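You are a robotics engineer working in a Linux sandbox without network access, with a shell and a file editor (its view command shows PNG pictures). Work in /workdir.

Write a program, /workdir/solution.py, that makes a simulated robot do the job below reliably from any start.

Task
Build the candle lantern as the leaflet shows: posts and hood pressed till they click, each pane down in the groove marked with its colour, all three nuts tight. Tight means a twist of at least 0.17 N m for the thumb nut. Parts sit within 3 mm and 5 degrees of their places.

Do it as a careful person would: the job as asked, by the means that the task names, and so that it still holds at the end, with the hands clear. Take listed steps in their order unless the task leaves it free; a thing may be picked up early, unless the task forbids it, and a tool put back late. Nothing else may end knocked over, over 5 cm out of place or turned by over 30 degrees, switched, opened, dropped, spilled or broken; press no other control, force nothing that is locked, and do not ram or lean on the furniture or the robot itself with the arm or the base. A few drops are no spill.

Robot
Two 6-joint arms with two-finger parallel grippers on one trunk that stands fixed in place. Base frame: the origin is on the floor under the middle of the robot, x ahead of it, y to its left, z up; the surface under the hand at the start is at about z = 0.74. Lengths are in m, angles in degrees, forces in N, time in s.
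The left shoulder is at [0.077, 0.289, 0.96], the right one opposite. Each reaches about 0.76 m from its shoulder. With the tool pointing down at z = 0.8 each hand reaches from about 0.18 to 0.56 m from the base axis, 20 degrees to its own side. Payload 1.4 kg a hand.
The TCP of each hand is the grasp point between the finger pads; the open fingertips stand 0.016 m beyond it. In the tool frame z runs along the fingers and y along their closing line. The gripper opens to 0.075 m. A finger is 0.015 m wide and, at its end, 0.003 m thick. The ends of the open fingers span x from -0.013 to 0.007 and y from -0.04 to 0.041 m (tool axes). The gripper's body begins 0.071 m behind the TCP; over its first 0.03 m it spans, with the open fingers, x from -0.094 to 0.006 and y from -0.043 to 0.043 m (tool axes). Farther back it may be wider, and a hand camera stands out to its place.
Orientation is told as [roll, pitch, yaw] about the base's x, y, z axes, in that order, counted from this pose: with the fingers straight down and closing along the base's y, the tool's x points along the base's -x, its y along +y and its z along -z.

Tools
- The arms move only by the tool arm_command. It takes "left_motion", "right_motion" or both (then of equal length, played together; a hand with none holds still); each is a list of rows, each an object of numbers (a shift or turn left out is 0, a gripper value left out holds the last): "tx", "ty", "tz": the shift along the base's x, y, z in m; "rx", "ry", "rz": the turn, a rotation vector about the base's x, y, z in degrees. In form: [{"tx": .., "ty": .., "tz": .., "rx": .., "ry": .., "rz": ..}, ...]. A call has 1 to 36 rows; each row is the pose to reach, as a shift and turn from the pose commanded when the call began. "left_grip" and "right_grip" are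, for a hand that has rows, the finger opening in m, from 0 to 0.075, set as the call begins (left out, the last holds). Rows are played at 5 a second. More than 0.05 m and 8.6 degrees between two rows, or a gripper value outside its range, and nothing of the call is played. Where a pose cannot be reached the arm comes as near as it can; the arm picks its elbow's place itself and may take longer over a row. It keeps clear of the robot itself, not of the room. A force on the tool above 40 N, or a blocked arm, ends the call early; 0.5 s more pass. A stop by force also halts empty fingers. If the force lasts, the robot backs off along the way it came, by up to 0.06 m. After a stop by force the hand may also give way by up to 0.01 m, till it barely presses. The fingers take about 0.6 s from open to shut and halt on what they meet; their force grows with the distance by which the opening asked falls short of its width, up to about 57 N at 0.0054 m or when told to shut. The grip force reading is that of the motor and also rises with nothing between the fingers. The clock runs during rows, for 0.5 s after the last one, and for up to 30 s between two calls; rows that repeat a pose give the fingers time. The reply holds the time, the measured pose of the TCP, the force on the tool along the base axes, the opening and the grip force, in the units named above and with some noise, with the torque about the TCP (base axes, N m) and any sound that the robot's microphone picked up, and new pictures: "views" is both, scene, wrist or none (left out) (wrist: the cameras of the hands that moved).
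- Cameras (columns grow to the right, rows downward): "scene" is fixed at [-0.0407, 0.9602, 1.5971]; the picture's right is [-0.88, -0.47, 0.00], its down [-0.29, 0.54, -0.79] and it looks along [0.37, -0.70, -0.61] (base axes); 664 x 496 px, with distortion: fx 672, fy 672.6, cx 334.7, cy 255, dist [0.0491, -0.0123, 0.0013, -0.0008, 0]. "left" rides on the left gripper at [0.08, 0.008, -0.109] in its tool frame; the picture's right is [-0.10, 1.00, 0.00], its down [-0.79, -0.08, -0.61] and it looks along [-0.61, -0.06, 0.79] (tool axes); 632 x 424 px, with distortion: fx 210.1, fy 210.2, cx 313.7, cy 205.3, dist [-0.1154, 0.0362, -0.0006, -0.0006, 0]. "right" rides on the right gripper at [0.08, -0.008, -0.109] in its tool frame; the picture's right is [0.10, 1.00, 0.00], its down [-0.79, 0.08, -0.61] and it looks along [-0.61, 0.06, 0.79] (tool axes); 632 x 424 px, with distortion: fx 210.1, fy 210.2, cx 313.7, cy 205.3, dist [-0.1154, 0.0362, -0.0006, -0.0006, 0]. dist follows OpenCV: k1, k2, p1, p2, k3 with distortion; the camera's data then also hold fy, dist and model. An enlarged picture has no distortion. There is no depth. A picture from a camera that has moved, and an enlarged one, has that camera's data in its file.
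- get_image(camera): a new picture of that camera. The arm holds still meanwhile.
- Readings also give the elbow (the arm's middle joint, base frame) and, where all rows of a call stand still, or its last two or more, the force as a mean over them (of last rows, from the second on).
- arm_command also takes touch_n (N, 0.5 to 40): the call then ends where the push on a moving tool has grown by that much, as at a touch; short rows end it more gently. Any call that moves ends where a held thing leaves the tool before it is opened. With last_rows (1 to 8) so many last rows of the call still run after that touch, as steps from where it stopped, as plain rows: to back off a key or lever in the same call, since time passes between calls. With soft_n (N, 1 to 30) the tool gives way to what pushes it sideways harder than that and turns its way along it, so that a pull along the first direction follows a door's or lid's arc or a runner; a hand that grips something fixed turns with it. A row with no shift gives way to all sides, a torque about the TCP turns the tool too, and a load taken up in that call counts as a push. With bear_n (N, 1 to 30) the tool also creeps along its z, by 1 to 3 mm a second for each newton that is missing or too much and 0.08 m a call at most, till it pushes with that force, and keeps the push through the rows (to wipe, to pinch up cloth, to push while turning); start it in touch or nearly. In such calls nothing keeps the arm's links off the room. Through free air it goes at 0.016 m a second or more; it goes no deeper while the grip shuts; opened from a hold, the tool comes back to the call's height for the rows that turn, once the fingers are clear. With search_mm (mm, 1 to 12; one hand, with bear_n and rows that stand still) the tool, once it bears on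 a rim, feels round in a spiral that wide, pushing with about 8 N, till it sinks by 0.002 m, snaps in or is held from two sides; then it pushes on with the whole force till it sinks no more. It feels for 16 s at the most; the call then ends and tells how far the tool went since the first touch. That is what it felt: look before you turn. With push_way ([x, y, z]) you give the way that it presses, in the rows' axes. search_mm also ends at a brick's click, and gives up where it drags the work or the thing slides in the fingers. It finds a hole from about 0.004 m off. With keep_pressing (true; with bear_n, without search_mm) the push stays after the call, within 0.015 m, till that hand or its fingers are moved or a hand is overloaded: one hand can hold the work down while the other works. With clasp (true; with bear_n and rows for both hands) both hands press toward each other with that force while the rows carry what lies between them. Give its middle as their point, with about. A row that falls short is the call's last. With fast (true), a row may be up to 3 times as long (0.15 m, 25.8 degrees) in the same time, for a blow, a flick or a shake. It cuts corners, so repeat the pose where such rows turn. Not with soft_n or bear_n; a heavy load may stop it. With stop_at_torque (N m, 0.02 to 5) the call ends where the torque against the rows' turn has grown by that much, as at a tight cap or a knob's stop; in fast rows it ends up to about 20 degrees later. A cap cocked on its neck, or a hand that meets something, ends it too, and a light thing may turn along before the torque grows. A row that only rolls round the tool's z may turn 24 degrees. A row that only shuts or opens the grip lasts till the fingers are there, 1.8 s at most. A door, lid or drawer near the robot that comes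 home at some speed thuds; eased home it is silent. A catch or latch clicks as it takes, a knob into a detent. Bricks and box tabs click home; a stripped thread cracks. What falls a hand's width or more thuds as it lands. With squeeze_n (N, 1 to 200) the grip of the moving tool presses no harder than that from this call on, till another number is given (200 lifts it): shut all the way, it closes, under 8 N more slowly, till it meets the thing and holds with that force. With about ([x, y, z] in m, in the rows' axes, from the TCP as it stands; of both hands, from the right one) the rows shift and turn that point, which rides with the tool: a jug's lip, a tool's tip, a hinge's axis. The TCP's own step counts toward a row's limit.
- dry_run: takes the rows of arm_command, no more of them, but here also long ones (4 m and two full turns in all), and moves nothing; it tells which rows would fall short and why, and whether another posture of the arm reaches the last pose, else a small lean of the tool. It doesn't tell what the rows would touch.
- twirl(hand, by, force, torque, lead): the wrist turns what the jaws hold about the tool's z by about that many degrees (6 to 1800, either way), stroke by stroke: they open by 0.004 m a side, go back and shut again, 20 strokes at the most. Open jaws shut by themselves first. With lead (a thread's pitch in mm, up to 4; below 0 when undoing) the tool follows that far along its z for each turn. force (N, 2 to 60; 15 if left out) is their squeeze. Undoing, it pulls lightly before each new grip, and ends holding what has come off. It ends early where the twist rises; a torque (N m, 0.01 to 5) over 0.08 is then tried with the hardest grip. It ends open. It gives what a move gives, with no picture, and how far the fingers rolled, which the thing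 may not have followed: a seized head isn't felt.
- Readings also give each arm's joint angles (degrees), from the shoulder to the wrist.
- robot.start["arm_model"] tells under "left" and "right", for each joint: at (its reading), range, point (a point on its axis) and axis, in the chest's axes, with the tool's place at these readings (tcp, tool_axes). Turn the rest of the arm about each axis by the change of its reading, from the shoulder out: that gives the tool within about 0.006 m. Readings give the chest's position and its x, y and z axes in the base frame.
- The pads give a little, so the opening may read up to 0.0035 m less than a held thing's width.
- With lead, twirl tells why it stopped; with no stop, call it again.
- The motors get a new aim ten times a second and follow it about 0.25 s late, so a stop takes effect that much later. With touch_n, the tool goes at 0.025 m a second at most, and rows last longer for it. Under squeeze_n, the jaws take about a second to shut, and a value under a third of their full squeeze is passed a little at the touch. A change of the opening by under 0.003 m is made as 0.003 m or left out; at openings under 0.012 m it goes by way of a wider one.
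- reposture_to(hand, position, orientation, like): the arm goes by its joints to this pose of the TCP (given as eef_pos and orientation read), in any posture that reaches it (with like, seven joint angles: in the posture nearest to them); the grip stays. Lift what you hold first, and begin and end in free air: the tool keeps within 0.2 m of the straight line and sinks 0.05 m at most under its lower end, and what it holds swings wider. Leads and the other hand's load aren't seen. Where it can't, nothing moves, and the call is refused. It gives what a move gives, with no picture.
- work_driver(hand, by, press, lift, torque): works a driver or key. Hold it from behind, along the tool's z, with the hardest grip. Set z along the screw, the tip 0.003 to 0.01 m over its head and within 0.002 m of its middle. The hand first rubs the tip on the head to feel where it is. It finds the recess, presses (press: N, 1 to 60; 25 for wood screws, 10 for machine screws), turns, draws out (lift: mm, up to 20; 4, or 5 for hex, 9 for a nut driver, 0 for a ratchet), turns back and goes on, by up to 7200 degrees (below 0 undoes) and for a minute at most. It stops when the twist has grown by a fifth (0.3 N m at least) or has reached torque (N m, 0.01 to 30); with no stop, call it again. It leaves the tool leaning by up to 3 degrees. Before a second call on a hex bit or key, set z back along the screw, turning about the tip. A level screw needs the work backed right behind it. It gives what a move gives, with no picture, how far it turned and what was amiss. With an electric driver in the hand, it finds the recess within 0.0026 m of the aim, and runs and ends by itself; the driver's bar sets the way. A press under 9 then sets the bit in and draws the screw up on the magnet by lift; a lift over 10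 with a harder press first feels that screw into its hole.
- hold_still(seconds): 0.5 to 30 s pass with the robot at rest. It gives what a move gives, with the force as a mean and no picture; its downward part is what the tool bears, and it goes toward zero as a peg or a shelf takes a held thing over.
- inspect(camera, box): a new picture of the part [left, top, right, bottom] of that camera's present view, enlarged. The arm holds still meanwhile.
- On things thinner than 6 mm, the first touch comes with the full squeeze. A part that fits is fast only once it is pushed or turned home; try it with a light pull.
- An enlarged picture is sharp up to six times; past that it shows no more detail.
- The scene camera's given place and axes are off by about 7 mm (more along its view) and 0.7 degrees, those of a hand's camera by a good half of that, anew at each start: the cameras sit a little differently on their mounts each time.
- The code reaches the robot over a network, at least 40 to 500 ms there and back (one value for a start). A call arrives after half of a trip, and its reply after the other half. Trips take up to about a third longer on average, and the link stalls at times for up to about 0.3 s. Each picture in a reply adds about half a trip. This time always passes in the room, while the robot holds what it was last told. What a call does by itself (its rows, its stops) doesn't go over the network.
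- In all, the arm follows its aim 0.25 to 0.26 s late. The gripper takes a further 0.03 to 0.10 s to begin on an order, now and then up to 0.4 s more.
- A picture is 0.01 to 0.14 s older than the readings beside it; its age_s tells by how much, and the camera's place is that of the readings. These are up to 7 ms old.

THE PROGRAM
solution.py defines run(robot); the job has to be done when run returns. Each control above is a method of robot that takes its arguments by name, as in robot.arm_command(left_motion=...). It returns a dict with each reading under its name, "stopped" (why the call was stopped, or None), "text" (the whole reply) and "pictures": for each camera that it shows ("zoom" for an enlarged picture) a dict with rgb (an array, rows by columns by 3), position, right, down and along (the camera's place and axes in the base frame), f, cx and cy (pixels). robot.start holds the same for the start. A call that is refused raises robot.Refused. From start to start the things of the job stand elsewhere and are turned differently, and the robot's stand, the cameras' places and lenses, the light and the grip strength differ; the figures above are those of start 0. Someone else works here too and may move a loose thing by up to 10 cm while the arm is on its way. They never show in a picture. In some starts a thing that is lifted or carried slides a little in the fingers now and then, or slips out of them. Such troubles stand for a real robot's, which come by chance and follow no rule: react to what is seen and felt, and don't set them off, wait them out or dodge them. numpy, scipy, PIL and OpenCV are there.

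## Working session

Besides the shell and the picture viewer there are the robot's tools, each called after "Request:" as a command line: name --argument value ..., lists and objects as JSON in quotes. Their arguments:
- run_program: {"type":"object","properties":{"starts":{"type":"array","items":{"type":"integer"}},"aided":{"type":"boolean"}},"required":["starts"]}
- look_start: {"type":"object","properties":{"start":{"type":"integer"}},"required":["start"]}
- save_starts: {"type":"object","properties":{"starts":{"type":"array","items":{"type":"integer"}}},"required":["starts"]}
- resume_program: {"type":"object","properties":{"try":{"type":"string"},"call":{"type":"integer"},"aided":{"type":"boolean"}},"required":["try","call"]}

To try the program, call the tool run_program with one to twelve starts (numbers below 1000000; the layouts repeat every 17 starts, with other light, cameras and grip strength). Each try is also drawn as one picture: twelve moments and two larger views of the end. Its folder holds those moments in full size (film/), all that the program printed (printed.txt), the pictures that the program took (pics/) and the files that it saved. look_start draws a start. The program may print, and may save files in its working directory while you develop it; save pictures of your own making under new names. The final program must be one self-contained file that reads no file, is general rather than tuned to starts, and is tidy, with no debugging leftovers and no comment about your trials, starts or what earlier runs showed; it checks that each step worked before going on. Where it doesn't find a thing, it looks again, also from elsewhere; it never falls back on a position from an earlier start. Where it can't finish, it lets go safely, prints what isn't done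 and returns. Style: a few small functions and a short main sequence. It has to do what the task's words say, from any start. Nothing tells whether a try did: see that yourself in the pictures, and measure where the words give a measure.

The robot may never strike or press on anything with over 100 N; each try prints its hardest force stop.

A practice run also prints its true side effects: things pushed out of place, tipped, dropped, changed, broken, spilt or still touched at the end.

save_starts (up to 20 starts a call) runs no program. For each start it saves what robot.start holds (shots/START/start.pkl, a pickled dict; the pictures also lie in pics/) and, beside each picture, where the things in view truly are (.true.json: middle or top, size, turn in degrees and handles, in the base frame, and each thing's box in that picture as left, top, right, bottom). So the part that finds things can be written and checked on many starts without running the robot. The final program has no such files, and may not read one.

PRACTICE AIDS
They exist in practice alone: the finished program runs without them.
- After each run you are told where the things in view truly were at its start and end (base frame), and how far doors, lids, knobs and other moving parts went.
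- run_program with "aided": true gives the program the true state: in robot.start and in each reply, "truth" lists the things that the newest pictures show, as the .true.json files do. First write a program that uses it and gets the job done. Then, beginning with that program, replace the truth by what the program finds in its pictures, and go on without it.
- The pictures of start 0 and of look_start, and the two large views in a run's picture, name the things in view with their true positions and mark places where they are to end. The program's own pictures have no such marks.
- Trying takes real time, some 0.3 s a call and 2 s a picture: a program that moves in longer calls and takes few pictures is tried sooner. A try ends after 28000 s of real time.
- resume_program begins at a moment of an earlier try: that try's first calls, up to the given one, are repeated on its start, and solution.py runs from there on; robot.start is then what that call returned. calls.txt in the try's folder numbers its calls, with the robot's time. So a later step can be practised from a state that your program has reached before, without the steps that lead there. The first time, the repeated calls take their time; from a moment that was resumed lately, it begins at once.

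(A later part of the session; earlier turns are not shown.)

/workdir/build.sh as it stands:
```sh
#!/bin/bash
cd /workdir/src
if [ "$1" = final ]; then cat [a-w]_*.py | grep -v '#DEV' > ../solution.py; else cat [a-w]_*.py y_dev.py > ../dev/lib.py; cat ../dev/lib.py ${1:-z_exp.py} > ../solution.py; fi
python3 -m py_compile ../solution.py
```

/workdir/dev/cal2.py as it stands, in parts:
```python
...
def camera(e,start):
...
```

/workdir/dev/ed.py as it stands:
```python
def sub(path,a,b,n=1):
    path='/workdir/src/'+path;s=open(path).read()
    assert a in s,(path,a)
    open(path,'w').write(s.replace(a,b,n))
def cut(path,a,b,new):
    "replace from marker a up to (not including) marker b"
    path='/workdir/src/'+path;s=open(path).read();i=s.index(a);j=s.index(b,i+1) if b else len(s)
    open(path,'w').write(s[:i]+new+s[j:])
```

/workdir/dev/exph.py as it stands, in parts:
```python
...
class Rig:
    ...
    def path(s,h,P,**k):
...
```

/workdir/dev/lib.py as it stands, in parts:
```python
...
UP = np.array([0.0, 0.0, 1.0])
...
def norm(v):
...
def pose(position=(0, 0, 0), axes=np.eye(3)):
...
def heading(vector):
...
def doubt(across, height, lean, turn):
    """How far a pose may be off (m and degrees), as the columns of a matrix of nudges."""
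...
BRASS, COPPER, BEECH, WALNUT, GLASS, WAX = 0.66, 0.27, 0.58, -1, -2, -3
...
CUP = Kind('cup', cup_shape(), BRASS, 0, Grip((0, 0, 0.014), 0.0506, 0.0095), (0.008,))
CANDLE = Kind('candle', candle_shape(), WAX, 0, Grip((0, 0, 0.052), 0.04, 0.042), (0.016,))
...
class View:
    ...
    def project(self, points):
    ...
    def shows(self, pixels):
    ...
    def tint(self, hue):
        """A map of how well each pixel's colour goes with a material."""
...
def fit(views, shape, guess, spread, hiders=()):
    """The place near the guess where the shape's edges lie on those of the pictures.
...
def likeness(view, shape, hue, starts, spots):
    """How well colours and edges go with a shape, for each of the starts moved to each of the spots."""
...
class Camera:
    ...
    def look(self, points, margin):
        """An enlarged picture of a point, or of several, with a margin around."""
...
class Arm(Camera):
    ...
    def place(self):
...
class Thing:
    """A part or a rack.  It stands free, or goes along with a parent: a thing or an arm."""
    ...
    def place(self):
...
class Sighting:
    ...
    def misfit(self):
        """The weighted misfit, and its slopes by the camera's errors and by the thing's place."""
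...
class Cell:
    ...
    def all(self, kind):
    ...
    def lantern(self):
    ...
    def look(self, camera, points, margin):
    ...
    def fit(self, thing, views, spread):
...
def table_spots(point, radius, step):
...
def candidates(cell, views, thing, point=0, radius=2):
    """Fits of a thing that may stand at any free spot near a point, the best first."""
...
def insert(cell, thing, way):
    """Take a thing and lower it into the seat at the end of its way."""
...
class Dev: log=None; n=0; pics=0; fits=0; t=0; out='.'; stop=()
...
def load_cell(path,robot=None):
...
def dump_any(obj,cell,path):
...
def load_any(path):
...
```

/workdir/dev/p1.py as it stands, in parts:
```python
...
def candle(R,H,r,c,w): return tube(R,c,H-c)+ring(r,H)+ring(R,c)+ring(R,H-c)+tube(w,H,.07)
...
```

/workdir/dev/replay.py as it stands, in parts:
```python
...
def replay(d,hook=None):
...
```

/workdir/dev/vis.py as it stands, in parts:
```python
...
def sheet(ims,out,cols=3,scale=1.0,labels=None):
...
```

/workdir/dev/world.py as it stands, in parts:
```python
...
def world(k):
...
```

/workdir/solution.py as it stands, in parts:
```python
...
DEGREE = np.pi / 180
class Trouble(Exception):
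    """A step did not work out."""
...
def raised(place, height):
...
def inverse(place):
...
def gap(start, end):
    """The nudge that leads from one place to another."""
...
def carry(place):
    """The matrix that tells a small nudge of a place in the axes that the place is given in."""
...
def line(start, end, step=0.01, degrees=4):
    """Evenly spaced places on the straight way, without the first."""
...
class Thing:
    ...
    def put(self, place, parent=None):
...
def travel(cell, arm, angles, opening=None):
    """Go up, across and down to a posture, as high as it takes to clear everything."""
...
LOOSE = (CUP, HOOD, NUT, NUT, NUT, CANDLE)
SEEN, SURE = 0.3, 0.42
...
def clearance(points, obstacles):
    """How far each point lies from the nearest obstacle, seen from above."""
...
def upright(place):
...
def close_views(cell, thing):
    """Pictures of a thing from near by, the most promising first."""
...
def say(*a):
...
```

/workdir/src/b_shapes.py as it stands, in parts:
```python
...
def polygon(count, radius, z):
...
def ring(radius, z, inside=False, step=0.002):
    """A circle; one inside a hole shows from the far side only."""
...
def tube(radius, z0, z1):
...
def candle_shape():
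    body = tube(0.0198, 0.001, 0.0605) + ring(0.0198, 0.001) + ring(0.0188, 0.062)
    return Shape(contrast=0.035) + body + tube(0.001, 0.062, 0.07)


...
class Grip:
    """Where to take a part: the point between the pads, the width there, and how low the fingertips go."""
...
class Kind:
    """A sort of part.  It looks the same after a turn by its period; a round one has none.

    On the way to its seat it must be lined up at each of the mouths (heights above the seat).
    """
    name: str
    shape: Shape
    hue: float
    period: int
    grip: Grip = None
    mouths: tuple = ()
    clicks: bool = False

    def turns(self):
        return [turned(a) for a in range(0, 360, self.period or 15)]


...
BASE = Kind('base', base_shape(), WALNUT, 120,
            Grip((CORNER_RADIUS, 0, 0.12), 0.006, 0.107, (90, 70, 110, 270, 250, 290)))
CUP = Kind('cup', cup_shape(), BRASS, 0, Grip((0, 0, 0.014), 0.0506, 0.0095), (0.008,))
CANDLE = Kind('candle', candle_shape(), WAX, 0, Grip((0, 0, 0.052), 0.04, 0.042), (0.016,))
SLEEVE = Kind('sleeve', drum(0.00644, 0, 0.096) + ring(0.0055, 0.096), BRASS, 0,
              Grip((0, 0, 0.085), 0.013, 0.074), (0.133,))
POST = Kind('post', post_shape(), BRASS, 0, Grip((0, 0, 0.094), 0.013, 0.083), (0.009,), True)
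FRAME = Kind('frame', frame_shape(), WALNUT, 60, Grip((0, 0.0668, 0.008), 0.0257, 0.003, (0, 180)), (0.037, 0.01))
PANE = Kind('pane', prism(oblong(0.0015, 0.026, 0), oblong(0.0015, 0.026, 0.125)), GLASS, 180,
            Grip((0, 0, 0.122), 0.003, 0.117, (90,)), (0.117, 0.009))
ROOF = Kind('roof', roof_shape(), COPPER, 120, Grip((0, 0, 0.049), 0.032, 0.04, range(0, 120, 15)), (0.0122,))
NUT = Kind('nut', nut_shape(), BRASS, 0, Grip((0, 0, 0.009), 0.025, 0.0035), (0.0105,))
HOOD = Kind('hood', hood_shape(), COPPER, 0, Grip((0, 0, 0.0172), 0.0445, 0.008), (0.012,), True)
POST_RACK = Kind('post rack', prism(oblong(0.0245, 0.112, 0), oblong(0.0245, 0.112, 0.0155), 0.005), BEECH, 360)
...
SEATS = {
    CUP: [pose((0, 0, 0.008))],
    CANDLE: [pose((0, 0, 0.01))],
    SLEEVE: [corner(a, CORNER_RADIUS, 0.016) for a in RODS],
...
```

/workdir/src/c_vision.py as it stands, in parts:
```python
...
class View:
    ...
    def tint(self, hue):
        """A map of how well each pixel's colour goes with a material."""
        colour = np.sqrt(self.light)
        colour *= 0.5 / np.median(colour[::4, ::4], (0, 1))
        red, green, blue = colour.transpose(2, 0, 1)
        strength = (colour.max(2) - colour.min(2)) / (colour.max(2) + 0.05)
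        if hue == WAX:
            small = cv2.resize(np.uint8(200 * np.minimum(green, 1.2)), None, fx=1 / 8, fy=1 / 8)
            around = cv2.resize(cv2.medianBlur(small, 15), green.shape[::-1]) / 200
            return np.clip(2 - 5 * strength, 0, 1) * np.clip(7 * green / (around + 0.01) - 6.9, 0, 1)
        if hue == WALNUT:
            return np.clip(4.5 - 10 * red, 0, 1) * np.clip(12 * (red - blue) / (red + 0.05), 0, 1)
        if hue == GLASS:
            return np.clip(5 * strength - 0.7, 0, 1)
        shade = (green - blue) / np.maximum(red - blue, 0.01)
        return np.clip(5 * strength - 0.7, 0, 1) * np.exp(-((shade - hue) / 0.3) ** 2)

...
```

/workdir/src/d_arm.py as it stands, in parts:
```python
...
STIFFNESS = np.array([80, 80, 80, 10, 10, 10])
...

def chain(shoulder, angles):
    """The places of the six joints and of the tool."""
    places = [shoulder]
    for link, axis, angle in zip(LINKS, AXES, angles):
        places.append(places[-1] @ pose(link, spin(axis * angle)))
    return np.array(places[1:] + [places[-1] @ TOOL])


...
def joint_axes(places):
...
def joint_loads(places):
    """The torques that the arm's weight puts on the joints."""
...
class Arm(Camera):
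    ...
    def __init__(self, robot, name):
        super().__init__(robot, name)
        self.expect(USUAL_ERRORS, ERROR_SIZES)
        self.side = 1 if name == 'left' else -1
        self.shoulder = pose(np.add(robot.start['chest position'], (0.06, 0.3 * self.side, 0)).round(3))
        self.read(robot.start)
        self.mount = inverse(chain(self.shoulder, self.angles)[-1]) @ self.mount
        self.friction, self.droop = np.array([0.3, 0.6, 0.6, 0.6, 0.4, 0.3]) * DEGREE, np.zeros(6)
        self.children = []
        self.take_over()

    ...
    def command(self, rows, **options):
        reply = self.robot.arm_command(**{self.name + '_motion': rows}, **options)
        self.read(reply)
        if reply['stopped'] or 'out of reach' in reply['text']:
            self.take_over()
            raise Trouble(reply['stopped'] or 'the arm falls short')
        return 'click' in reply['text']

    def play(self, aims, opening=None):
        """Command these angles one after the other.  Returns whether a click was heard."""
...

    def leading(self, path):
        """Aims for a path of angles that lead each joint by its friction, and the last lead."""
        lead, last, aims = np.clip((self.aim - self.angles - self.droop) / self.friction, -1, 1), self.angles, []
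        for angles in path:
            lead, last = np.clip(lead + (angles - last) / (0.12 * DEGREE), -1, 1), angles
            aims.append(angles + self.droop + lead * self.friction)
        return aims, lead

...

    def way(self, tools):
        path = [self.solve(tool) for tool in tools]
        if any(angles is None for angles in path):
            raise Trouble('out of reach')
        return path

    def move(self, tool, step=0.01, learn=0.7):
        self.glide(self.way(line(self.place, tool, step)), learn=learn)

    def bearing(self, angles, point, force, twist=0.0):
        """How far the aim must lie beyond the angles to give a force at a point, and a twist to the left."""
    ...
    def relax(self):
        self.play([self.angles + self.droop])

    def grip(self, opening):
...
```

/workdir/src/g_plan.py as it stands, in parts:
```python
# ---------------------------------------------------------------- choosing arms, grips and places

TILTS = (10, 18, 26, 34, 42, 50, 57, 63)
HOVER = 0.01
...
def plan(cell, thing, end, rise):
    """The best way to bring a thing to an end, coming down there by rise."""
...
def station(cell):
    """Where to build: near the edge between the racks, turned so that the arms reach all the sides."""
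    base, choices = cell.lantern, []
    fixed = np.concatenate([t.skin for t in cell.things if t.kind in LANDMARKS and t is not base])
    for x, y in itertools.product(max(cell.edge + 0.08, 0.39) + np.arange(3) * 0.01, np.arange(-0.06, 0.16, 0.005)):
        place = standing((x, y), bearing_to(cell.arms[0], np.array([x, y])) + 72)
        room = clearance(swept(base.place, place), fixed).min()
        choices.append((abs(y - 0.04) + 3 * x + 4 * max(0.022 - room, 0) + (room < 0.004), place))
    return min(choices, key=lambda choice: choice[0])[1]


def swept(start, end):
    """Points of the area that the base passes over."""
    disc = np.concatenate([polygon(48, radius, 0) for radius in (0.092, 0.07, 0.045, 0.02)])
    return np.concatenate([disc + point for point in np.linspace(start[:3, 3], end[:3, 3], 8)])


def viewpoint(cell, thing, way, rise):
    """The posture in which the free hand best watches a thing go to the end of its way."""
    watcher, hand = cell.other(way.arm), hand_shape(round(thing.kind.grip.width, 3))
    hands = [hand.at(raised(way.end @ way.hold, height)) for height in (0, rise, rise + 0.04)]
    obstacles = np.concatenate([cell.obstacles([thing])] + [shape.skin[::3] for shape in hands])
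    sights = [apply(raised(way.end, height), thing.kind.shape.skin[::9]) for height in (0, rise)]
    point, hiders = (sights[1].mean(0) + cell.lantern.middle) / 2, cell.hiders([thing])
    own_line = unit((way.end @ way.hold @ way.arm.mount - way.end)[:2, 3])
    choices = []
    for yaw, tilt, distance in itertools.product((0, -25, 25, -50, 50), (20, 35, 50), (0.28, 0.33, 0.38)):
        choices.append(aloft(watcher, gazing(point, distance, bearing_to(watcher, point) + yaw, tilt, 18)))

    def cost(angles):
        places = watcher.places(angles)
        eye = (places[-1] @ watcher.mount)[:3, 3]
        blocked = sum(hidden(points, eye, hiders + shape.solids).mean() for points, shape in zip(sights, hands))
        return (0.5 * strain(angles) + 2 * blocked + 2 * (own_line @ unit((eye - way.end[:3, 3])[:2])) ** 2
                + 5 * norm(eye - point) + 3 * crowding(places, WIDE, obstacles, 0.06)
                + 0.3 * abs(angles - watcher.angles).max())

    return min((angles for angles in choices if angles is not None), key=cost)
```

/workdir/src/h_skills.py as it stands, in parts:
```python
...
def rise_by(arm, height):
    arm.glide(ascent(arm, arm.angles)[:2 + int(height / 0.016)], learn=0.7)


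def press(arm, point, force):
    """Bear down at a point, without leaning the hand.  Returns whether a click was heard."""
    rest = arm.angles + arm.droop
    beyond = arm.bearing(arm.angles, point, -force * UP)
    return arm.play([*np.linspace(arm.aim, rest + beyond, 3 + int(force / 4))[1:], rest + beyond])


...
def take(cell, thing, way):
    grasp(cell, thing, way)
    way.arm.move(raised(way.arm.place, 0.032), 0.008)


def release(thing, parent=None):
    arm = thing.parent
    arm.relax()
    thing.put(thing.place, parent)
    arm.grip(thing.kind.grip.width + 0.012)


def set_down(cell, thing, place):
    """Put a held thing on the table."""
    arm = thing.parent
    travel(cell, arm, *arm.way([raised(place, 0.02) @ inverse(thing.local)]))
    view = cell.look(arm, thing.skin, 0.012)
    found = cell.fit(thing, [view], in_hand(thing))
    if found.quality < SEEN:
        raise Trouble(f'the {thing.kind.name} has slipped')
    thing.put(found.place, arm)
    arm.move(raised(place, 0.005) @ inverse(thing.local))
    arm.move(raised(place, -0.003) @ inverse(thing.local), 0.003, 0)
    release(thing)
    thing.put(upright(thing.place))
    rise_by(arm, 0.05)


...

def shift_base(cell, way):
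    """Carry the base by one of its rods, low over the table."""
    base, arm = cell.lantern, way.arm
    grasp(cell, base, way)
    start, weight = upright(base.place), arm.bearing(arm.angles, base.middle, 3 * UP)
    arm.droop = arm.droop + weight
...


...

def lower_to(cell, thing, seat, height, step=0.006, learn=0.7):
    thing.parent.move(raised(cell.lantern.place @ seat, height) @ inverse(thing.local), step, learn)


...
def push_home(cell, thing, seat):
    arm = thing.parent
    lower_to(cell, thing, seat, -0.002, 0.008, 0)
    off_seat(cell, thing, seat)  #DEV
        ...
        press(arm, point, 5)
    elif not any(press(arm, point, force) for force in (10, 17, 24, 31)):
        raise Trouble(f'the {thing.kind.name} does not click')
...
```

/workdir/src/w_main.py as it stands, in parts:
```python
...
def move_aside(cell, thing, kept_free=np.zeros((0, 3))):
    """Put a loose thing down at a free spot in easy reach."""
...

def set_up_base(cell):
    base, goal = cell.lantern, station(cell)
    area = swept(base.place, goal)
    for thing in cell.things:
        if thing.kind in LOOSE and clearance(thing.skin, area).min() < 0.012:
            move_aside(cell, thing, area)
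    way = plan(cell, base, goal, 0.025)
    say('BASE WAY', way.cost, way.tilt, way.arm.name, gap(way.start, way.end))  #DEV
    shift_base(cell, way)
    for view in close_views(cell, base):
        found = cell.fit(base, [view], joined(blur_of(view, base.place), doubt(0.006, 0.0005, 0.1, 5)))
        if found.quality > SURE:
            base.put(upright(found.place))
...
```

```bash
cd /workdir/dev; cat > d4.py <<'E'
from replay import *
import vis
def hook(m):
    c=m.candidates
    def cand(cell,views,thing,*a):
        if thing.kind is m.CANDLE:
            m.dump_any((cell,views),cell,'/workdir/tmp/candle.pkl');raise SystemExit
        return c(cell,views,thing,*a)
    m.candidates=cand
replay(sys.argv[1],hook)
E
python3 d4.py 013_start12; cat > d5.py <<'E'
from lib import *
import vis
Dev.out='/workdir/tmp'
cell,views=load_any('/workdir/tmp/candle.pkl');p=np.array([.593,.454,.74]);ims=[]
for v in views:
    u=v.project(p+.03*UP)
    sp=table_spots(p,.012,.004)
    print(v.camera.name,u,v.shows(u),likeness(v,CANDLE.shape,WAX,[pose()],sp).max(),fit([v],CANDLE.shape,pose(p),doubt(.005,.002,.3,1)).quality)
    if v.shows(u):
        t=v.tint(WAX);im=(np.sqrt(v.light)*255).astype('u1');ims+=[cv2.resize(im,(632,424)),cv2.resize(cv2.cvtColor((t*255).astype('u1'),8),(632,424))]
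vis.sheet(ims,'a.png',2,.8)
E
python3 d5.py
```

```text
scene [352.5192 142.8781] True 0.0 0.7780857777973607
scene [289.561 -10.503] False 0.0 0.9129547436016681
scene [ 221.7449 -171.8514] False 0.0 0
left [446.0688 291.3554] True 0.04040521 0.704319310148181
right [838.4511 341.9889] False 0.0 0
left [448.9535 129.4427] True 0.039155465 0.6526087864927776
right [1339.1102  187.2331] False 0.0 0
```

View /workdir/tmp/a.png

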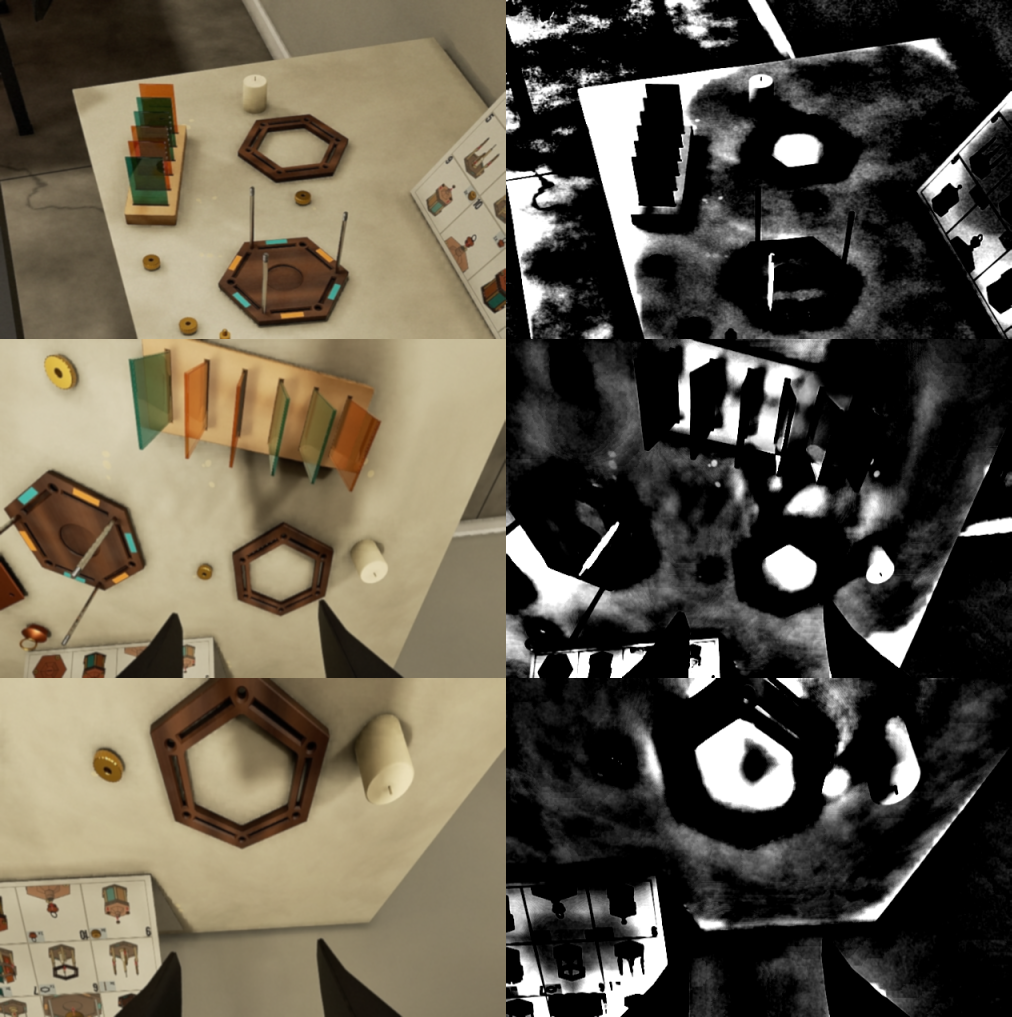

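Request:
save_starts --starts '[22,39,56,21,38]'

```text
shots/22: start.pkl, pics/000_scene.true.json, pics/000_right.true.json, pics/000_left.true.json
shots/39: start.pkl, pics/000_scene.true.json, pics/000_right.true.json, pics/000_left.true.json
shots/56: start.pkl, pics/000_scene.true.json, pics/000_right.true.json, pics/000_left.true.json
shots/21: start.pkl, pics/000_scene.true.json, pics/000_right.true.json, pics/000_left.true.json
shots/38: start.pkl, pics/000_scene.true.json, pics/000_right.true.json, pics/000_left.true.json
```

```bash
cd /workdir; python3 - <<'E'
import sys;sys.path.insert(0,'/workdir/dev')
from ed import *
cut('c_vision.py',"            small = cv2.resize(np.uint8(200","        if hue == WALNUT","""            return np.clip(2 - 5 * strength, 0, 1) * np.clip(10 * green - 2.8, 0, 1)
""")
E
./build.sh; cd dev; cat > d6.py <<'E'
from world import *
cell,views=load_any('/workdir/tmp/candle.pkl');t=time.time()
print([(f.place[:2,3].round(3).tolist(),round(float(f.quality),2)) for f in candidates(cell,views,Thing(CANDLE,pose()))],time.time()-t)
for k in [*range(17),21,22,38,39,56]:
    c=world(k);cd=c.all(CANDLE)[0];c.things.remove(cd);t=time.time()
    v=[c.look(c.scene,np.array([.5,0,.74]),1)]
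    F=candidates(c,v,Thing(CANDLE,pose()))
    print(k,[('*' if norm((f.place-cd.place)[:2,3])<.03 else '')+'%.2f'%f.quality for f in F],'%.1fs'%(time.time()-t),cd.place[:2,3],c.all(CUP)[0].place[:2,3],c.lantern.place[:2,3],c.edge)
E
python3 d6.py
```

```text
[([0.572, 0.468], 0.64), ([0.334, -0.264], 0.32), ([0.78, 0.161], 0.3), ([0.766, 0.169], 0.27), ([0.57, 0.314], 0.23)] 2.621687889099121
0 ['*0.63', '0.61', '0.60', '0.55', '0.42'] 0.8s [0.405 0.429] [ 0.463 -0.339] [0.542 0.029] 0.298
1 ['*0.57', '*0.56', '0.53', '0.49', '0.36'] 0.8s [0.551 0.512] [ 0.421 -0.409] [0.515 0.05 ] 0.28600000000000003
2 ['*0.67', '0.43', '0.36', '0.34', '0.32'] 0.8s [0.393 0.285] [ 0.723 -0.319] [0.573 0.074] 0.346
3 ['*0.66', '0.61', '0.57', '0.24', '0.18'] 0.8s [0.645 0.518] [ 0.531 -0.392] [0.575 0.091] 0.346
4 ['*0.71', '0.40', '0.39', '0.32', '0.25'] 0.8s [0.775 0.399] [ 0.672 -0.369] [0.537 0.027] 0.33599999999999997
5 ['*0.69', '0.32', '0.16', '0.15', '0.14'] 0.8s [0.685 0.424] [ 0.773 -0.418] [ 0.532 -0.015] 0.352
6 ['0.55', '0.40', '0.32', '0.19', '0.14'] 0.8s [0.522 0.485] [ 0.52  -0.375] [0.57  0.093] 0.348
7 ['0.45', '0.41', '0.39', '0.36', '0.33'] 0.8s [0.512 0.456] [ 0.427 -0.091] [ 0.563 -0.008] 0.364
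8 ['*0.62', '0.57', '0.48', '0.44', '0.37'] 0.7s [0.673 0.545] [ 0.402 -0.392] [0.648 0.059] 0.358
9 ['*0.69', '0.55', '0.52', '0.47', '0.41'] 0.8s [0.63  0.435] [ 0.664 -0.384] [0.52  0.077] 0.354
10 ['0.50', '0.49', '0.46', '0.46', '0.44'] 0.8s [0.562 0.512] [ 0.738 -0.304] [0.667 0.104] 0.35
11 ['0.64', '0.31', '0.21', '0.00', '0.00'] 0.7s [0.63  0.447] [ 0.616 -0.45 ] [0.527 0.029] 0.29000000000000004
12 ['*0.73', '0.39', '0.31', '0.28', '0.22'] 0.8s [0.593 0.454] [ 0.519 -0.461] [0.517 0.029] 0.28200000000000003
13 ['*0.70', '0.61', '0.50', '0.50', '0.31'] 0.7s [0.643 0.51 ] [ 0.619 -0.302] [0.606 0.068] 0.356
14 ['*0.68', '0.47', '0.47', '0.43', '0.31'] 0.8s [0.738 0.475] [ 0.684 -0.383] [0.564 0.065] 0.356
15 ['0.70', '0.40', '0.25', '0.24', '0.22'] 0.7s [0.651 0.498] [ 0.641 -0.347] [0.551 0.063] 0.34199999999999997
16 ['*0.69', '*0.69', '0.50', '0.44', '0.41'] 0.8s [0.69 0.44] [ 0.587 -0.352] [0.539 0.06 ] 0.24
21 ['*0.64', '0.51', '0.36', '0.30', '0.29'] 0.7s [0.775 0.399] [ 0.672 -0.369] [0.537 0.027] 0.33599999999999997
22 ['*0.67', '0.47', '0.41', '0.39', '0.39'] 0.8s [0.685 0.424] [ 0.773 -0.418] [ 0.532 -0.015] 0.358
38 ['*0.56', '0.46', '0.42', '0.28', '0.26'] 0.7s [0.775 0.399] [ 0.672 -0.369] [0.537 0.027] 0.33599999999999997
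39 ['0.58', '0.50', '0.45', '0.37', '0.37'] 0.8s [0.685 0.424] [ 0.773 -0.418] [ 0.532 -0.015] 0.32599999999999996
56 ['*0.64', '0.47', '0.42', '0.42', '0.41'] 0.8s [0.685 0.424] [ 0.773 -0.418] [ 0.532 -0.015] 0.354
```

```bash
cd /workdir; grep -v 'glide\|travel' runs/013_start12/log.txt | cut -c1-140 | sed 's/ cpu[0-9]*//' | sed -n '14,75p'; cd dev; python3 - <<'E'
from lib import *
cell=load_cell('/workdir/runs/013_start12/crash.cell') if os.path.exists('/workdir/runs/013_start12/crash.cell') else None
for t in cell.things:
    if not t.parent: print(t.kind.name,t.place[:3,3],heading(t.place[:3,0]))
for a in cell.arms: print(((a.errors-a.usual)/a.sizes).round(1))
print(cell.scene.errors)
print([round(float(norm(s.misfit()[0])),1) for s in cell.sightings])
E
```

```text
[c7 7s]   fit#14 candidates pane rack scene+scene+scene q=0.34 at [0.3936 0.3713 0.7396] d [ 1.6 -4.7 -0.4] [ 0.3  1.2 -4.5]
[c7 7s]   fit#15 candidates pane rack scene+scene+scene q=0.55 at [0.3867 0.3297 0.7445] d [ -5.3 -14.3   4.5] [  0.2   0.2 -10.3]
[c7 7s]   fit#16 candidates pane rack scene+scene+scene q=0.69 at [0.3772 0.2995 0.7415] d [ 9.2 19.5  1.5] [ 0.1 -0.   1.5]
[c7 7s]   fit#17 candidates pane rack scene+scene+scene q=0.32 at [0.36   0.2384 0.7334] d [-0.   6.4 -6.6] [ 0.3  0.8 -7.7]
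[c8 7s]   fit#18 note_scene roof scene q=0.66 at [ 0.5338 -0.2022  0.737 ] d [-0.2 -1.  -3. ] [ 0.3  0.3 -0. ]
[c9 7s]   fit#19 note_scene base scene q=0.72 at [0.5061 0.0204 0.7406] d [ 4.1 -6.3  0.6] [-0.2  0.1  0. ]
[c10 7s]   fit#20 note_scene post rack scene q=0.62 at [ 0.3783 -0.2154  0.7393] d [ 5.  -4.3 -0.7] [-0. -0. -0.]
[c11 7s]   fit#21 note_scene frame scene q=0.66 at [0.6088 0.3155 0.7401] d [ 5.  -5.   0.1] [-0.1  0.1  0.1]
[c13 28s]   fit#22 calibrate_arm base left q=0.89 at [0.4749 0.0022 0.9565] d [-1.9 -5.6  2.9] [-0.3  0.1 -0.1]
[c14 28s]   fit#23 calibrate_arm base left q=0.68 at [ 0.521  -0.0127  0.7541] d [ 13.7 -35.6  14.1] [-6.2 -3.1 -1.4]
[c16 31s]   fit#24 calibrate_arm base left q=0.92 at [0.3726 0.1532 0.9747] d [-0.1 -0.   0. ] [ 0.   0.1 -0. ]
[c17 31s]   fit#25 calibrate_arm base left q=0.69 at [0.4955 0.0354 0.7416] d [-2.5  2.7  1.6] [-0.1  0.4 -0.1]
[c19 35s]   fit#26 calibrate_arm base left q=0.71 at [0.4988 0.0321 0.7422] d [ 1.4 -4.   2.2] [-0.6 -0.2 -0.4]
[c21 40s]   fit#27 calibrate_arm frame left q=0.20 at [0.623  0.332  0.7433] d [25.5  1.9  3.3] [-0.  -0.9  0.2]
[c23 45s]   fit#28 calibrate_arm frame left q=0.68 at [0.5966 0.332  0.7372] d [-1.   1.9 -2.8] [ 0.3  0.2 -0.4]
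[c25 49s]   fit#29 calibrate_arm base left q=0.65 at [0.4967 0.0386 0.7396] d [ 0.5  1.3 -0.4] [0.  0.3 0.1]
[c27 54s]   fit#30 calibrate_arm frame left q=0.65 at [0.5964 0.3321 0.74  ] d [0.5 0.2 0. ] [0.2 0.1 0. ]
[c29 58s]   fit#31 calibrate_arm base left q=0.69 at [0.4976 0.0374 0.741 ] d [ 0.6 -0.3  1. ] [-0.  -0.2 -0. ]
[c31 60s]   fit#32 calibrate_arm base left q=0.71 at [0.4975 0.0372 0.74  ] d [ 0.4 -0.5  0. ] [-0.1 -0.1 -0. ]
[c33 64s]   fit#33 calibrate_arm base left q=0.68 at [0.4987 0.0358 0.7413] d [ 1.4 -1.9  1.3] [0.2 0.2 0.1]
[c35 67s]   fit#34 calibrate_arm frame left q=0.62 at [0.5992 0.3327 0.7415] d [1.8 0.7 1.5] [0.3 0.  0.1]
[c37 71s]   fit#35 calibrate_arm base left q=0.68 at [0.4981 0.0367 0.7404] d [-0.  -0.4  0.4] [0.  0.1 0.1]
[c39 73s]   fit#36 calibrate_arm base left q=0.70 at [0.4976 0.0362 0.74  ] d [-0.5 -0.7  0. ] [-0.  0. -0.]
[c41 76s]   fit#37 calibrate_arm base left q=0.69 at [0.4966 0.037  0.739 ] d [-1.6  0.1 -1. ] [-0.   0.1 -0. ]
[c44 86s]   fit#38 calibrate_arm base right q=0.90 at [0.4838 0.0039 0.9485] d [ 6.   1.1 -5.8] [-0.1 -0.  -0.2]
[c45 86s]   fit#39 calibrate_arm base right q=0.70 at [0.5063 0.0211 0.7197] d [  8.1 -15.9 -20.3] [-0.6  4.5 -1.9]
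[c47 90s]   fit#40 calibrate_arm base right q=0.92 at [0.3237 0.094  0.9869] d [-0.  -0.  -0.1] [ 0.  -0.1  0.1]
[c48 90s]   fit#41 calibrate_arm base right q=0.70 at [0.5105 0.0406 0.7481] d [6.8 0.3 8.1] [ 0.7 -1.1  0.6]
[c50 93s]   fit#42 calibrate_arm base right q=0.70 at [0.508  0.0384 0.7384] d [ 1.5 -1.7 -1.6] [-0.2  0.  -0.2]
[c52 98s]   fit#43 calibrate_arm post rack right q=0.54 at [ 0.3859 -0.2     0.7421] d [3.7 0.1 2.1] [ 0.  -0.4  0. ]
[c54 103s]   fit#44 calibrate_arm post rack right q=0.60 at [ 0.3839 -0.2015  0.7374] d [ 1.  -1.  -2.6] [-0.1 -0.2 -0.2]
[c56 106s]   fit#45 calibrate_arm roof right q=0.59 at [ 0.5431 -0.1869  0.7395] d [-1.1  0.6 -0.5] [0.  0.3 0.4]
[c58 109s]   fit#46 calibrate_arm roof right q=0.63 at [ 0.5438 -0.1865  0.74  ] d [-0.3  0.9  0. ] [0.1 0.1 0. ]
[c60 112s]   fit#47 calibrate_arm base right q=0.72 at [0.507  0.0427 0.7402] d [-1.2  2.2  0.2] [0.1 0.1 0.1]
[c62 116s]   fit#48 calibrate_arm post rack right q=0.64 at [ 0.3845 -0.199   0.7394] d [ 0.2  1.8 -0.6] [ 0.1 -0.2  0.1]
[c64 120s]   fit#49 calibrate_arm base right q=0.74 at [0.5093 0.0398 0.7399] d [ 0.9 -0.9 -0.1] [-0.1  0.  -0.1]
[c66 123s]   fit#50 calibrate_arm base right q=0.70 at [0.5086 0.0418 0.7406] d [0.2 1.  0.6] [0.1 0.  0. ]
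[c68 126s]   fit#51 calibrate_arm roof right q=0.60 at [ 0.544  -0.1878  0.7402] d [-0.5 -0.7  0.2] [ 0.1  0.  -0.2]
[c70 130s]   fit#52 calibrate_arm base right q=0.70 at [0.509  0.0406 0.7402] d [ 0.7 -0.5  0.2] [-0.  -0.  -0.1]
[c73 141s]   fit#53 settle base left q=0.66 at [0.5078 0.0401 0.7395] d [-0.5 -1.1 -0.5] [-0.1 -0.1 -0.2]
[c73 141s] settle [0.6615 0.4565]
[c76 150s]   fit#54 settle roof right q=0.58 at [ 0.5444 -0.1858  0.7401] d [0.  1.5 0.1] [-0.1  0.   0.3]
[c76 150s] settle [0.5806 0.6473]
[c79 157s]   fit#55 settle pane rack left q=0.43 at [0.3762 0.3137 0.7394] d [-1.2 12.2 -0.6] [ 0.7 -0.2  1.2]
[c79 157s] settle [0.3812 0.4351 0.362 ]
[c82 164s]   fit#56 settle post rack right q=0.55 at [ 0.3835 -0.1996  0.7396] d [-0.8  0.4 -0.4] [-0.   0.1  0.2]
[c82 164s] settle [0.4917 0.4951 0.5504 0.5801 0.4358 0.4539]
[c94 180s]   fit#57 candidates cup scene+scene+scene+left+right+left+right q=0.59 at [ 0.5228 -0.4491  0.7412] d [-1.2 -1.1  1.2] [ 0.
[c94 180s]   fit#58 candidates hood scene+scene+scene+left+right+left+right q=0.60 at [ 0.6958 -0.1622  0.7378] d [ 3.8  1.8 -2.2] [0.
[c94 180s]   fit#59 candidates hood scene+scene+scene+left+right+left+right q=0.25 at [ 0.782  -0.1774  0.7451] d [-2.  -5.4  5.1] [ 0
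[c94 180s]   fit#60 candidates hood scene+scene+scene+left+right+left+right q=0.22 at [ 0.7847 -0.175   0.7416] d [-15.3 -19.    1.6] 
[c94 180s]   fit#61 candidates hood scene+scene+scene+left+right+left+right q=0.38 at [ 0.7816 -0.0623  0.7433] d [-2.4 -2.3  3.3] [-0
[c94 180s]   fit#62 candidates hood scene+scene+scene+left+right+left+right q=0.34 at [ 0.7686 -0.1756  0.7429] d [ 4.6 -3.6  2.9] [0.
[c94 180s]   fit#63 candidates nut scene+scene+scene+left+right+left+right q=0.62 at [0.5838 0.2094 0.7398] d [-0.2  1.4 -0.2] [-0.   
[c94 180s]   fit#64 candidates nut scene+scene+scene+left+right+left+right q=0.75 at [ 0.3618 -0.0119  0.7398] d [ 1.8  0.1 -0.2] [-0.
[c94 180s]   fit#65 candidates nut scene+scene+scene+left+right+left+right q=0.60 at [0.3346 0.121  0.7403] d [-1.4  1.   0.3] [-0.1 -
[c94 180s]   fit#66 candidates candle scene+scene+scene+left+right+left+right q=0.26 at [0.3046 0.2459 0.7383] d [ -3.4 -10.1  -1.7] [
[c94 180s]   fit#67 candidates candle scene+scene+scene+left+right+left+right q=0.13 at [0.3058 0.232  0.7396] d [ 1.8 -4.  -0.4] [0. 
[c94 180s]   fit#68 candidates candle scene+scene+scene+left+right+left+right q=0.24 at [0.3041 0.2654 0.7383] d [ -3.9 -10.6  -1.7] [
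[c94 180s]   fit#69 candidates candle scene+scene+scene+left+right+left+right q=0.28 at [0.7665 0.1687 0.7396] d [-5.5  4.7 -0.4] [-0.
[c94 180s]   fit#70 candidates candle scene+scene+scene+left+right+left+right q=0.19 at [0.3199 0.2842 0.739 ] d [ 11.9 -11.8  -1. ] [
[c100 202s]   fit#71 candidates candle scene+scene+scene+left+right+left+right+left+right q=0.24 at [0.3051 0.2387 0.7373] d [ -2.9 -1
roof [ 0.5444 -0.1858  0.74  ] 169.64367249618556
base [0.5078 0.0401 0.74  ] 113.35861902173367
pane rack [0.3762 0.3137 0.74  ] 74.6860309498656
post rack [ 0.3835 -0.1996  0.74  ] -4.8586215674921585
frame [0.605  0.3372 0.74  ] -2.799560457891658
cup [ 0.5228 -0.4491  0.74  ] -0.2507491553786089
hood [ 0.6958 -0.1622  0.74  ] 0.03515995038675586
nut [ 0.3618 -0.0119  0.74  ] -0.020879151176880606
nut [0.5838 0.2094 0.74  ] -0.00019822583021954896
nut [0.3346 0.121  0.74  ] -0.1028651448576197
[ 0.9  1.1 -0.7  2.6  0.7  0.2  0.  -1.  -0.4 -1.1 -0.6  0.   0.   0.  -0.   0.1  0.7  0.   2.8 -1.   0.1  0.2 -1.7  0.1 -0.7  0.5 -0.1 -0.   0.7  0.   2.8 -1.4 -2.4  1.5 -2.2  0.3  1.4 -1.6  0.1
 -0.2  0.8  0.4]
[ 1.4  0.2  0.4 -1.1 -0.3  0.5  0.  -0.5 -0.8 -0.2  0.8  0.   0.   0.   0.  -0.   1.   0.   1.2  0.4 -0.1 -0.1 -0.3  0.8 -0.6  0.5 -0.3 -0.4  0.5  0.  -4.3  0.3  0.5 -0.1 -1.9  0.4  0.8  1.1 -1.2
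 -0.3  0.8  0. ]
[ 0.01   -0.0127  0.0078  0.0005 -0.0055 -0.0197]
[466.1, 4.0, 1646.1, 2.2, 1.8, 4.9, 1.5, 4.3, 5.9, 2.4, 5.1, 1.1, 4.7, 4.3, 6.8, 4.9, 4.7, 2.9, 4.3, 1.2, 5.5, 1.2, 3.5, 2.8, 1581.9, 1428.2, 472.1, 468.8, 6.7, 1145.7, 3.8, 6.0, 449.1, 4.2]
```

```bash
cd /workdir; cat > tmp/e.py <<'E'
import sys;sys.path.insert(0,'/workdir/dev')
from ed import *
sub('d_arm.py','''

def chain(shoulder''','''
# A joint rests off its aim by an offset and by friction, each with a share that grows with its
# load, and by the weight of what is held.
USUAL_LAGS = np.r_[[0] * 6, [-0.02] * 6, np.array([0.2, 0.12, 0.28, 0.3, 0.25, 0.33]) * DEGREE, 0, 0.08, 0.05, 0.05, 0.08, 0, 0]
LAG_SIZES = np.r_[[0.002] * 6, [0.025] * 6, [0.0015] * 6, [0.025] * 6, 0]


def chain(shoulder''')
sub('d_arm.py','''        self.friction, self.droop = np.array([0.3, 0.6, 0.6, 0.6, 0.4, 0.3]) * DEGREE, np.zeros(6)
        self.children = []
''','''        self.lags, self.lag_cover, self.children = USUAL_LAGS.copy(), np.diag(LAG_SIZES ** 2), []
''')
sub('d_arm.py',"return 'click' in reply['text']","return 'snap' in reply['text'] or 'click' in reply['text']")
cut('d_arm.py','    def leading(','    def way(','''    def lag_terms(self, angles, lead):
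        places = self.places(angles)
        loads = joint_loads(places) / STIFFNESS
        held = (places[-1] @ self.children[0].local if self.children else places[-1])[:3, 3]
        return np.c_[np.eye(6), np.diag(loads), np.diag(lead), np.diag(lead * abs(loads)), self.bearing(angles, held, UP)]

    def aiming(self, angles, lead=np.zeros(6)):
        """The aim that brings the arm to these angles, if each joint comes from below (1) or above (-1)."""
        return angles + self.lag_terms(angles, lead) @ self.lags

    def expect_weight(self, weight):
        self.lag_cover[-1], self.lag_cover[:, -1] = 0, 0
        self.lags[-1], self.lag_cover[-1, -1] = weight, (0.4 * weight) ** 2

    def leading(self, path):
        """Aims for a path of angles that lead each joint by its friction, and the last lead."""
        rest, last, aims = self.aiming(self.angles), self.angles, []
        lead = np.clip((self.aim - rest) / np.maximum(self.aiming(last, np.ones(6)) - rest, 0.001), -1, 1)
        for angles in path:
            lead, last = np.clip(lead + (angles - last) / (0.12 * DEGREE), -1, 1), angles
            aims.append(self.aiming(angles, lead))
        return aims, lead

    def learn(self, lead):
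        """Learn from where the arm has come to rest in free air."""
        places, terms = self.places(self.angles), self.lag_terms(self.angles, lead)
        axes = joint_axes(places)
        by_tool = np.linalg.inv(np.c_[np.cross(axes, places[-1, :3, 3] - places[:6, :3, 3]), axes].T)
        noise = by_tool @ doubt(0.0009, 0.0009, 0.2, 0.2) ** 2 @ by_tool.T + np.diag((0.02 - 0.018 * abs(lead)) ** 2)
        self.lag_cover[:6, :6] += np.eye(6) * 0.0003 ** 2
        surprise = self.aim - self.angles - terms @ self.lags
        firmness = np.linalg.inv(terms @ self.lag_cover @ terms.T + noise)
        gain = self.lag_cover @ terms.T @ firmness / max(1, surprise @ firmness @ surprise / 15)
        self.lags, self.lag_cover = self.lags + gain @ surprise, self.lag_cover - gain @ terms @ self.lag_cover

    def glide(self, path, opening=None, free=True):
        """Follow a path of angles and ease into its end."""
        before = [self.angles, *path][-2]
        aims, lead = self.leading([*path[:-1], *(before + share * (path[-1] - before) for share in (0.6, 0.9, 1))])
        self.play(aims, opening)
        if free:
            self.learn(lead)
        say(f'    glide {self.name} miss',((path[-1]-self.angles)/DEGREE).round(2),'lead',lead.round(1),'mm',(1e3*(self.place-self.places(path[-1])[-1])[:3,3]).round(1),'w %.2f'%self.lags[-1])  #DEV

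''')
sub('d_arm.py','''    def move(self, tool, step=0.01, learn=0.7):
        self.glide(self.way(line(self.place, tool, step)), learn=learn)''','''    def move(self, tool, step=0.01, free=True):
        self.glide(self.way(line(self.place, tool, step)), free=free)''')
sub('d_arm.py',"self.play([self.angles + self.droop])","self.play([self.aiming(self.angles)])")
sub('b_shapes.py','''    clicks: bool = False
''','''    weight: float = 0.5
    clicks: bool = False
''')
sub('b_shapes.py',"(90, 70, 110, 270, 250, 290)))","(90, 70, 110, 270, 250, 290)), weight=4.5)")
sub('b_shapes.py',"0.0506, 0.0095), (0.008,))","0.0506, 0.0095), (0.005,), 0.8)")
sub('b_shapes.py',"Grip((0, 0, 0.052), 0.04, 0.042), (0.016,))","Grip((0, 0, 0.05), 0.04, 0.04), (0.015,), 0.7)")
sub('b_shapes.py',"(0.009,), True)","(0.009,), 0.9, True)")
sub('b_shapes.py',"(0.037, 0.01))","(0.037, 0.01), 0.9)")
sub('b_shapes.py',"(0.117, 0.009))","(0.117, 0.009), 0.4)")
sub('b_shapes.py',"(0.0122,))","(0.0122,), 2)")
sub('b_shapes.py',"(0.012,), True)","(0.012,), 0.5, True)")
sub('b_shapes.py',"CUP: [pose((0, 0, 0.008))]","CUP: [pose((0, 0, 0.011))]")
sub('b_shapes.py',"CANDLE: [pose((0, 0, 0.01))]","CANDLE: [pose((0, 0, 0.014))]")
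sub('b_shapes.py',"tube(0.0198, 0.001, 0.0605) + ring(0.0198, 0.001) + ring(0.0188, 0.062)","tube(0.0198, 0.001, 0.0587) + ring(0.0198, 0.001) + ring(0.0188, 0.06)")
sub('b_shapes.py',"tube(0.001, 0.062, 0.07)","tube(0.001, 0.06, 0.07)")
sub('h_skills.py',", learn=0.7)",")")
sub('h_skills.py',", learn=0.7)",")")
sub('h_skills.py',"rest = arm.angles + arm.droop","rest = arm.aiming(arm.angles)")
sub('h_skills.py','''    way.arm.move(raised(way.arm.place, 0.032), 0.008)''','''    way.arm.expect_weight(thing.kind.weight)
    way.arm.move(raised(way.arm.place, 0.034), 0.006)''')
sub('h_skills.py','''    arm = thing.parent
    arm.relax()
    thing.put(thing.place, parent)
''','''    arm = thing.parent
    arm.expect_weight(0)
    arm.relax()
    thing.put(thing.place, parent)
''')
cut('h_skills.py','def shift_base(','# ------','')
cut('h_skills.py','def set_down(','# ------','''def see_held(cell, thing):
    """Find how a thing sits in the hand: it can slide and turn between the pads."""
    if thing.kind is BASE:
        spread = carry(pose(thing.kind.grip.point)) @ doubt(0.002, 0.002, 4, 8)
    else:
        spread = carry(inverse(thing.local)) @ np.diag([0.003, 0.0007, 0.003, 0.01, 0.04, 0.01])
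    found = cell.fit(thing, [cell.look(thing.parent, thing.skin, 0.015)], spread)
    if found.quality < SEEN:
        raise Trouble(f'the {thing.kind.name} has slipped')
    thing.put(found.place, thing.parent)


def set_down(cell, thing, place):
    """Put a held thing on the table."""
    arm = thing.parent
    see_held(cell, thing)
    travel(cell, arm, *arm.way([raised(place, 0.025) @ inverse(thing.local)]))
    see_held(cell, thing)
    arm.move(raised(place, 0.007) @ inverse(thing.local))
    arm.expect_weight(0)
    arm.move(raised(place, -0.002) @ inverse(thing.local), 0.003, False)
    release(thing)
    thing.put(upright(thing.place))
    rise_by(arm, 0.05)


''')
sub('h_skills.py','''step=0.006, learn=0.7):
    thing.parent.move(raised(cell.lantern.place @ seat, height) @ inverse(thing.local), step, learn)''','''step=0.006, free=True):
    thing.parent.move(raised(cell.lantern.place @ seat, height) @ inverse(thing.local), step, free)''')
sub('h_skills.py',"0.003, 0)","0.003, False)")
sub('h_skills.py',"0.008, 0)","0.008, False)")
sub('h_skills.py',"(10, 17, 24, 31)","(11, 14, 17, 20, 24, 29)")
cut('w_main.py','def set_up_base(','    for view in close_views(cell, base)','''def set_up_base(cell):
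    base, goal = cell.lantern, station(cell)
    area = footprint(goal)
    for thing in cell.things:
        if thing.kind in LOOSE and clearance(thing.skin, area).min() < 0.02:
            move_aside(cell, thing, area)
    way = plan(cell, base, goal, 0.025)
    say('BASE WAY', way.cost, way.tilt, way.arm.name, gap(way.start, way.end))  #DEV
    take(cell, base, way)
    set_down(cell, base, way.end)
    say('BASE GOAL', goal[:2, 3], heading(way.end[:3, 0]))  #DEV
''')
cut('g_plan.py','def swept(','def viewpoint(','''def footprint(place):
    return np.concatenate([polygon(48, radius, 0) for radius in (0.092, 0.07, 0.045, 0.02)]) + place[:3, 3]


''')
sub('g_plan.py',"swept(base.place, place)","footprint(place)")
sub('g_plan.py',"TILTS = (10, 18, 26, 34, 42, 50, 57, 63)","TILTS = (10, 18, 26, 34, 42, 49, 54, 60, 65)")
E
python3 tmp/e.py; ./build.sh; grep -n 'droop\|friction\|learn=' solution.py; echo roof > tmp/stop.txt
```

```text
595:# A joint rests off its aim by an offset and by friction, each with a share that grows with its
812:        """Aims for a path of angles that lead each joint by its friction, and the last lead."""
```

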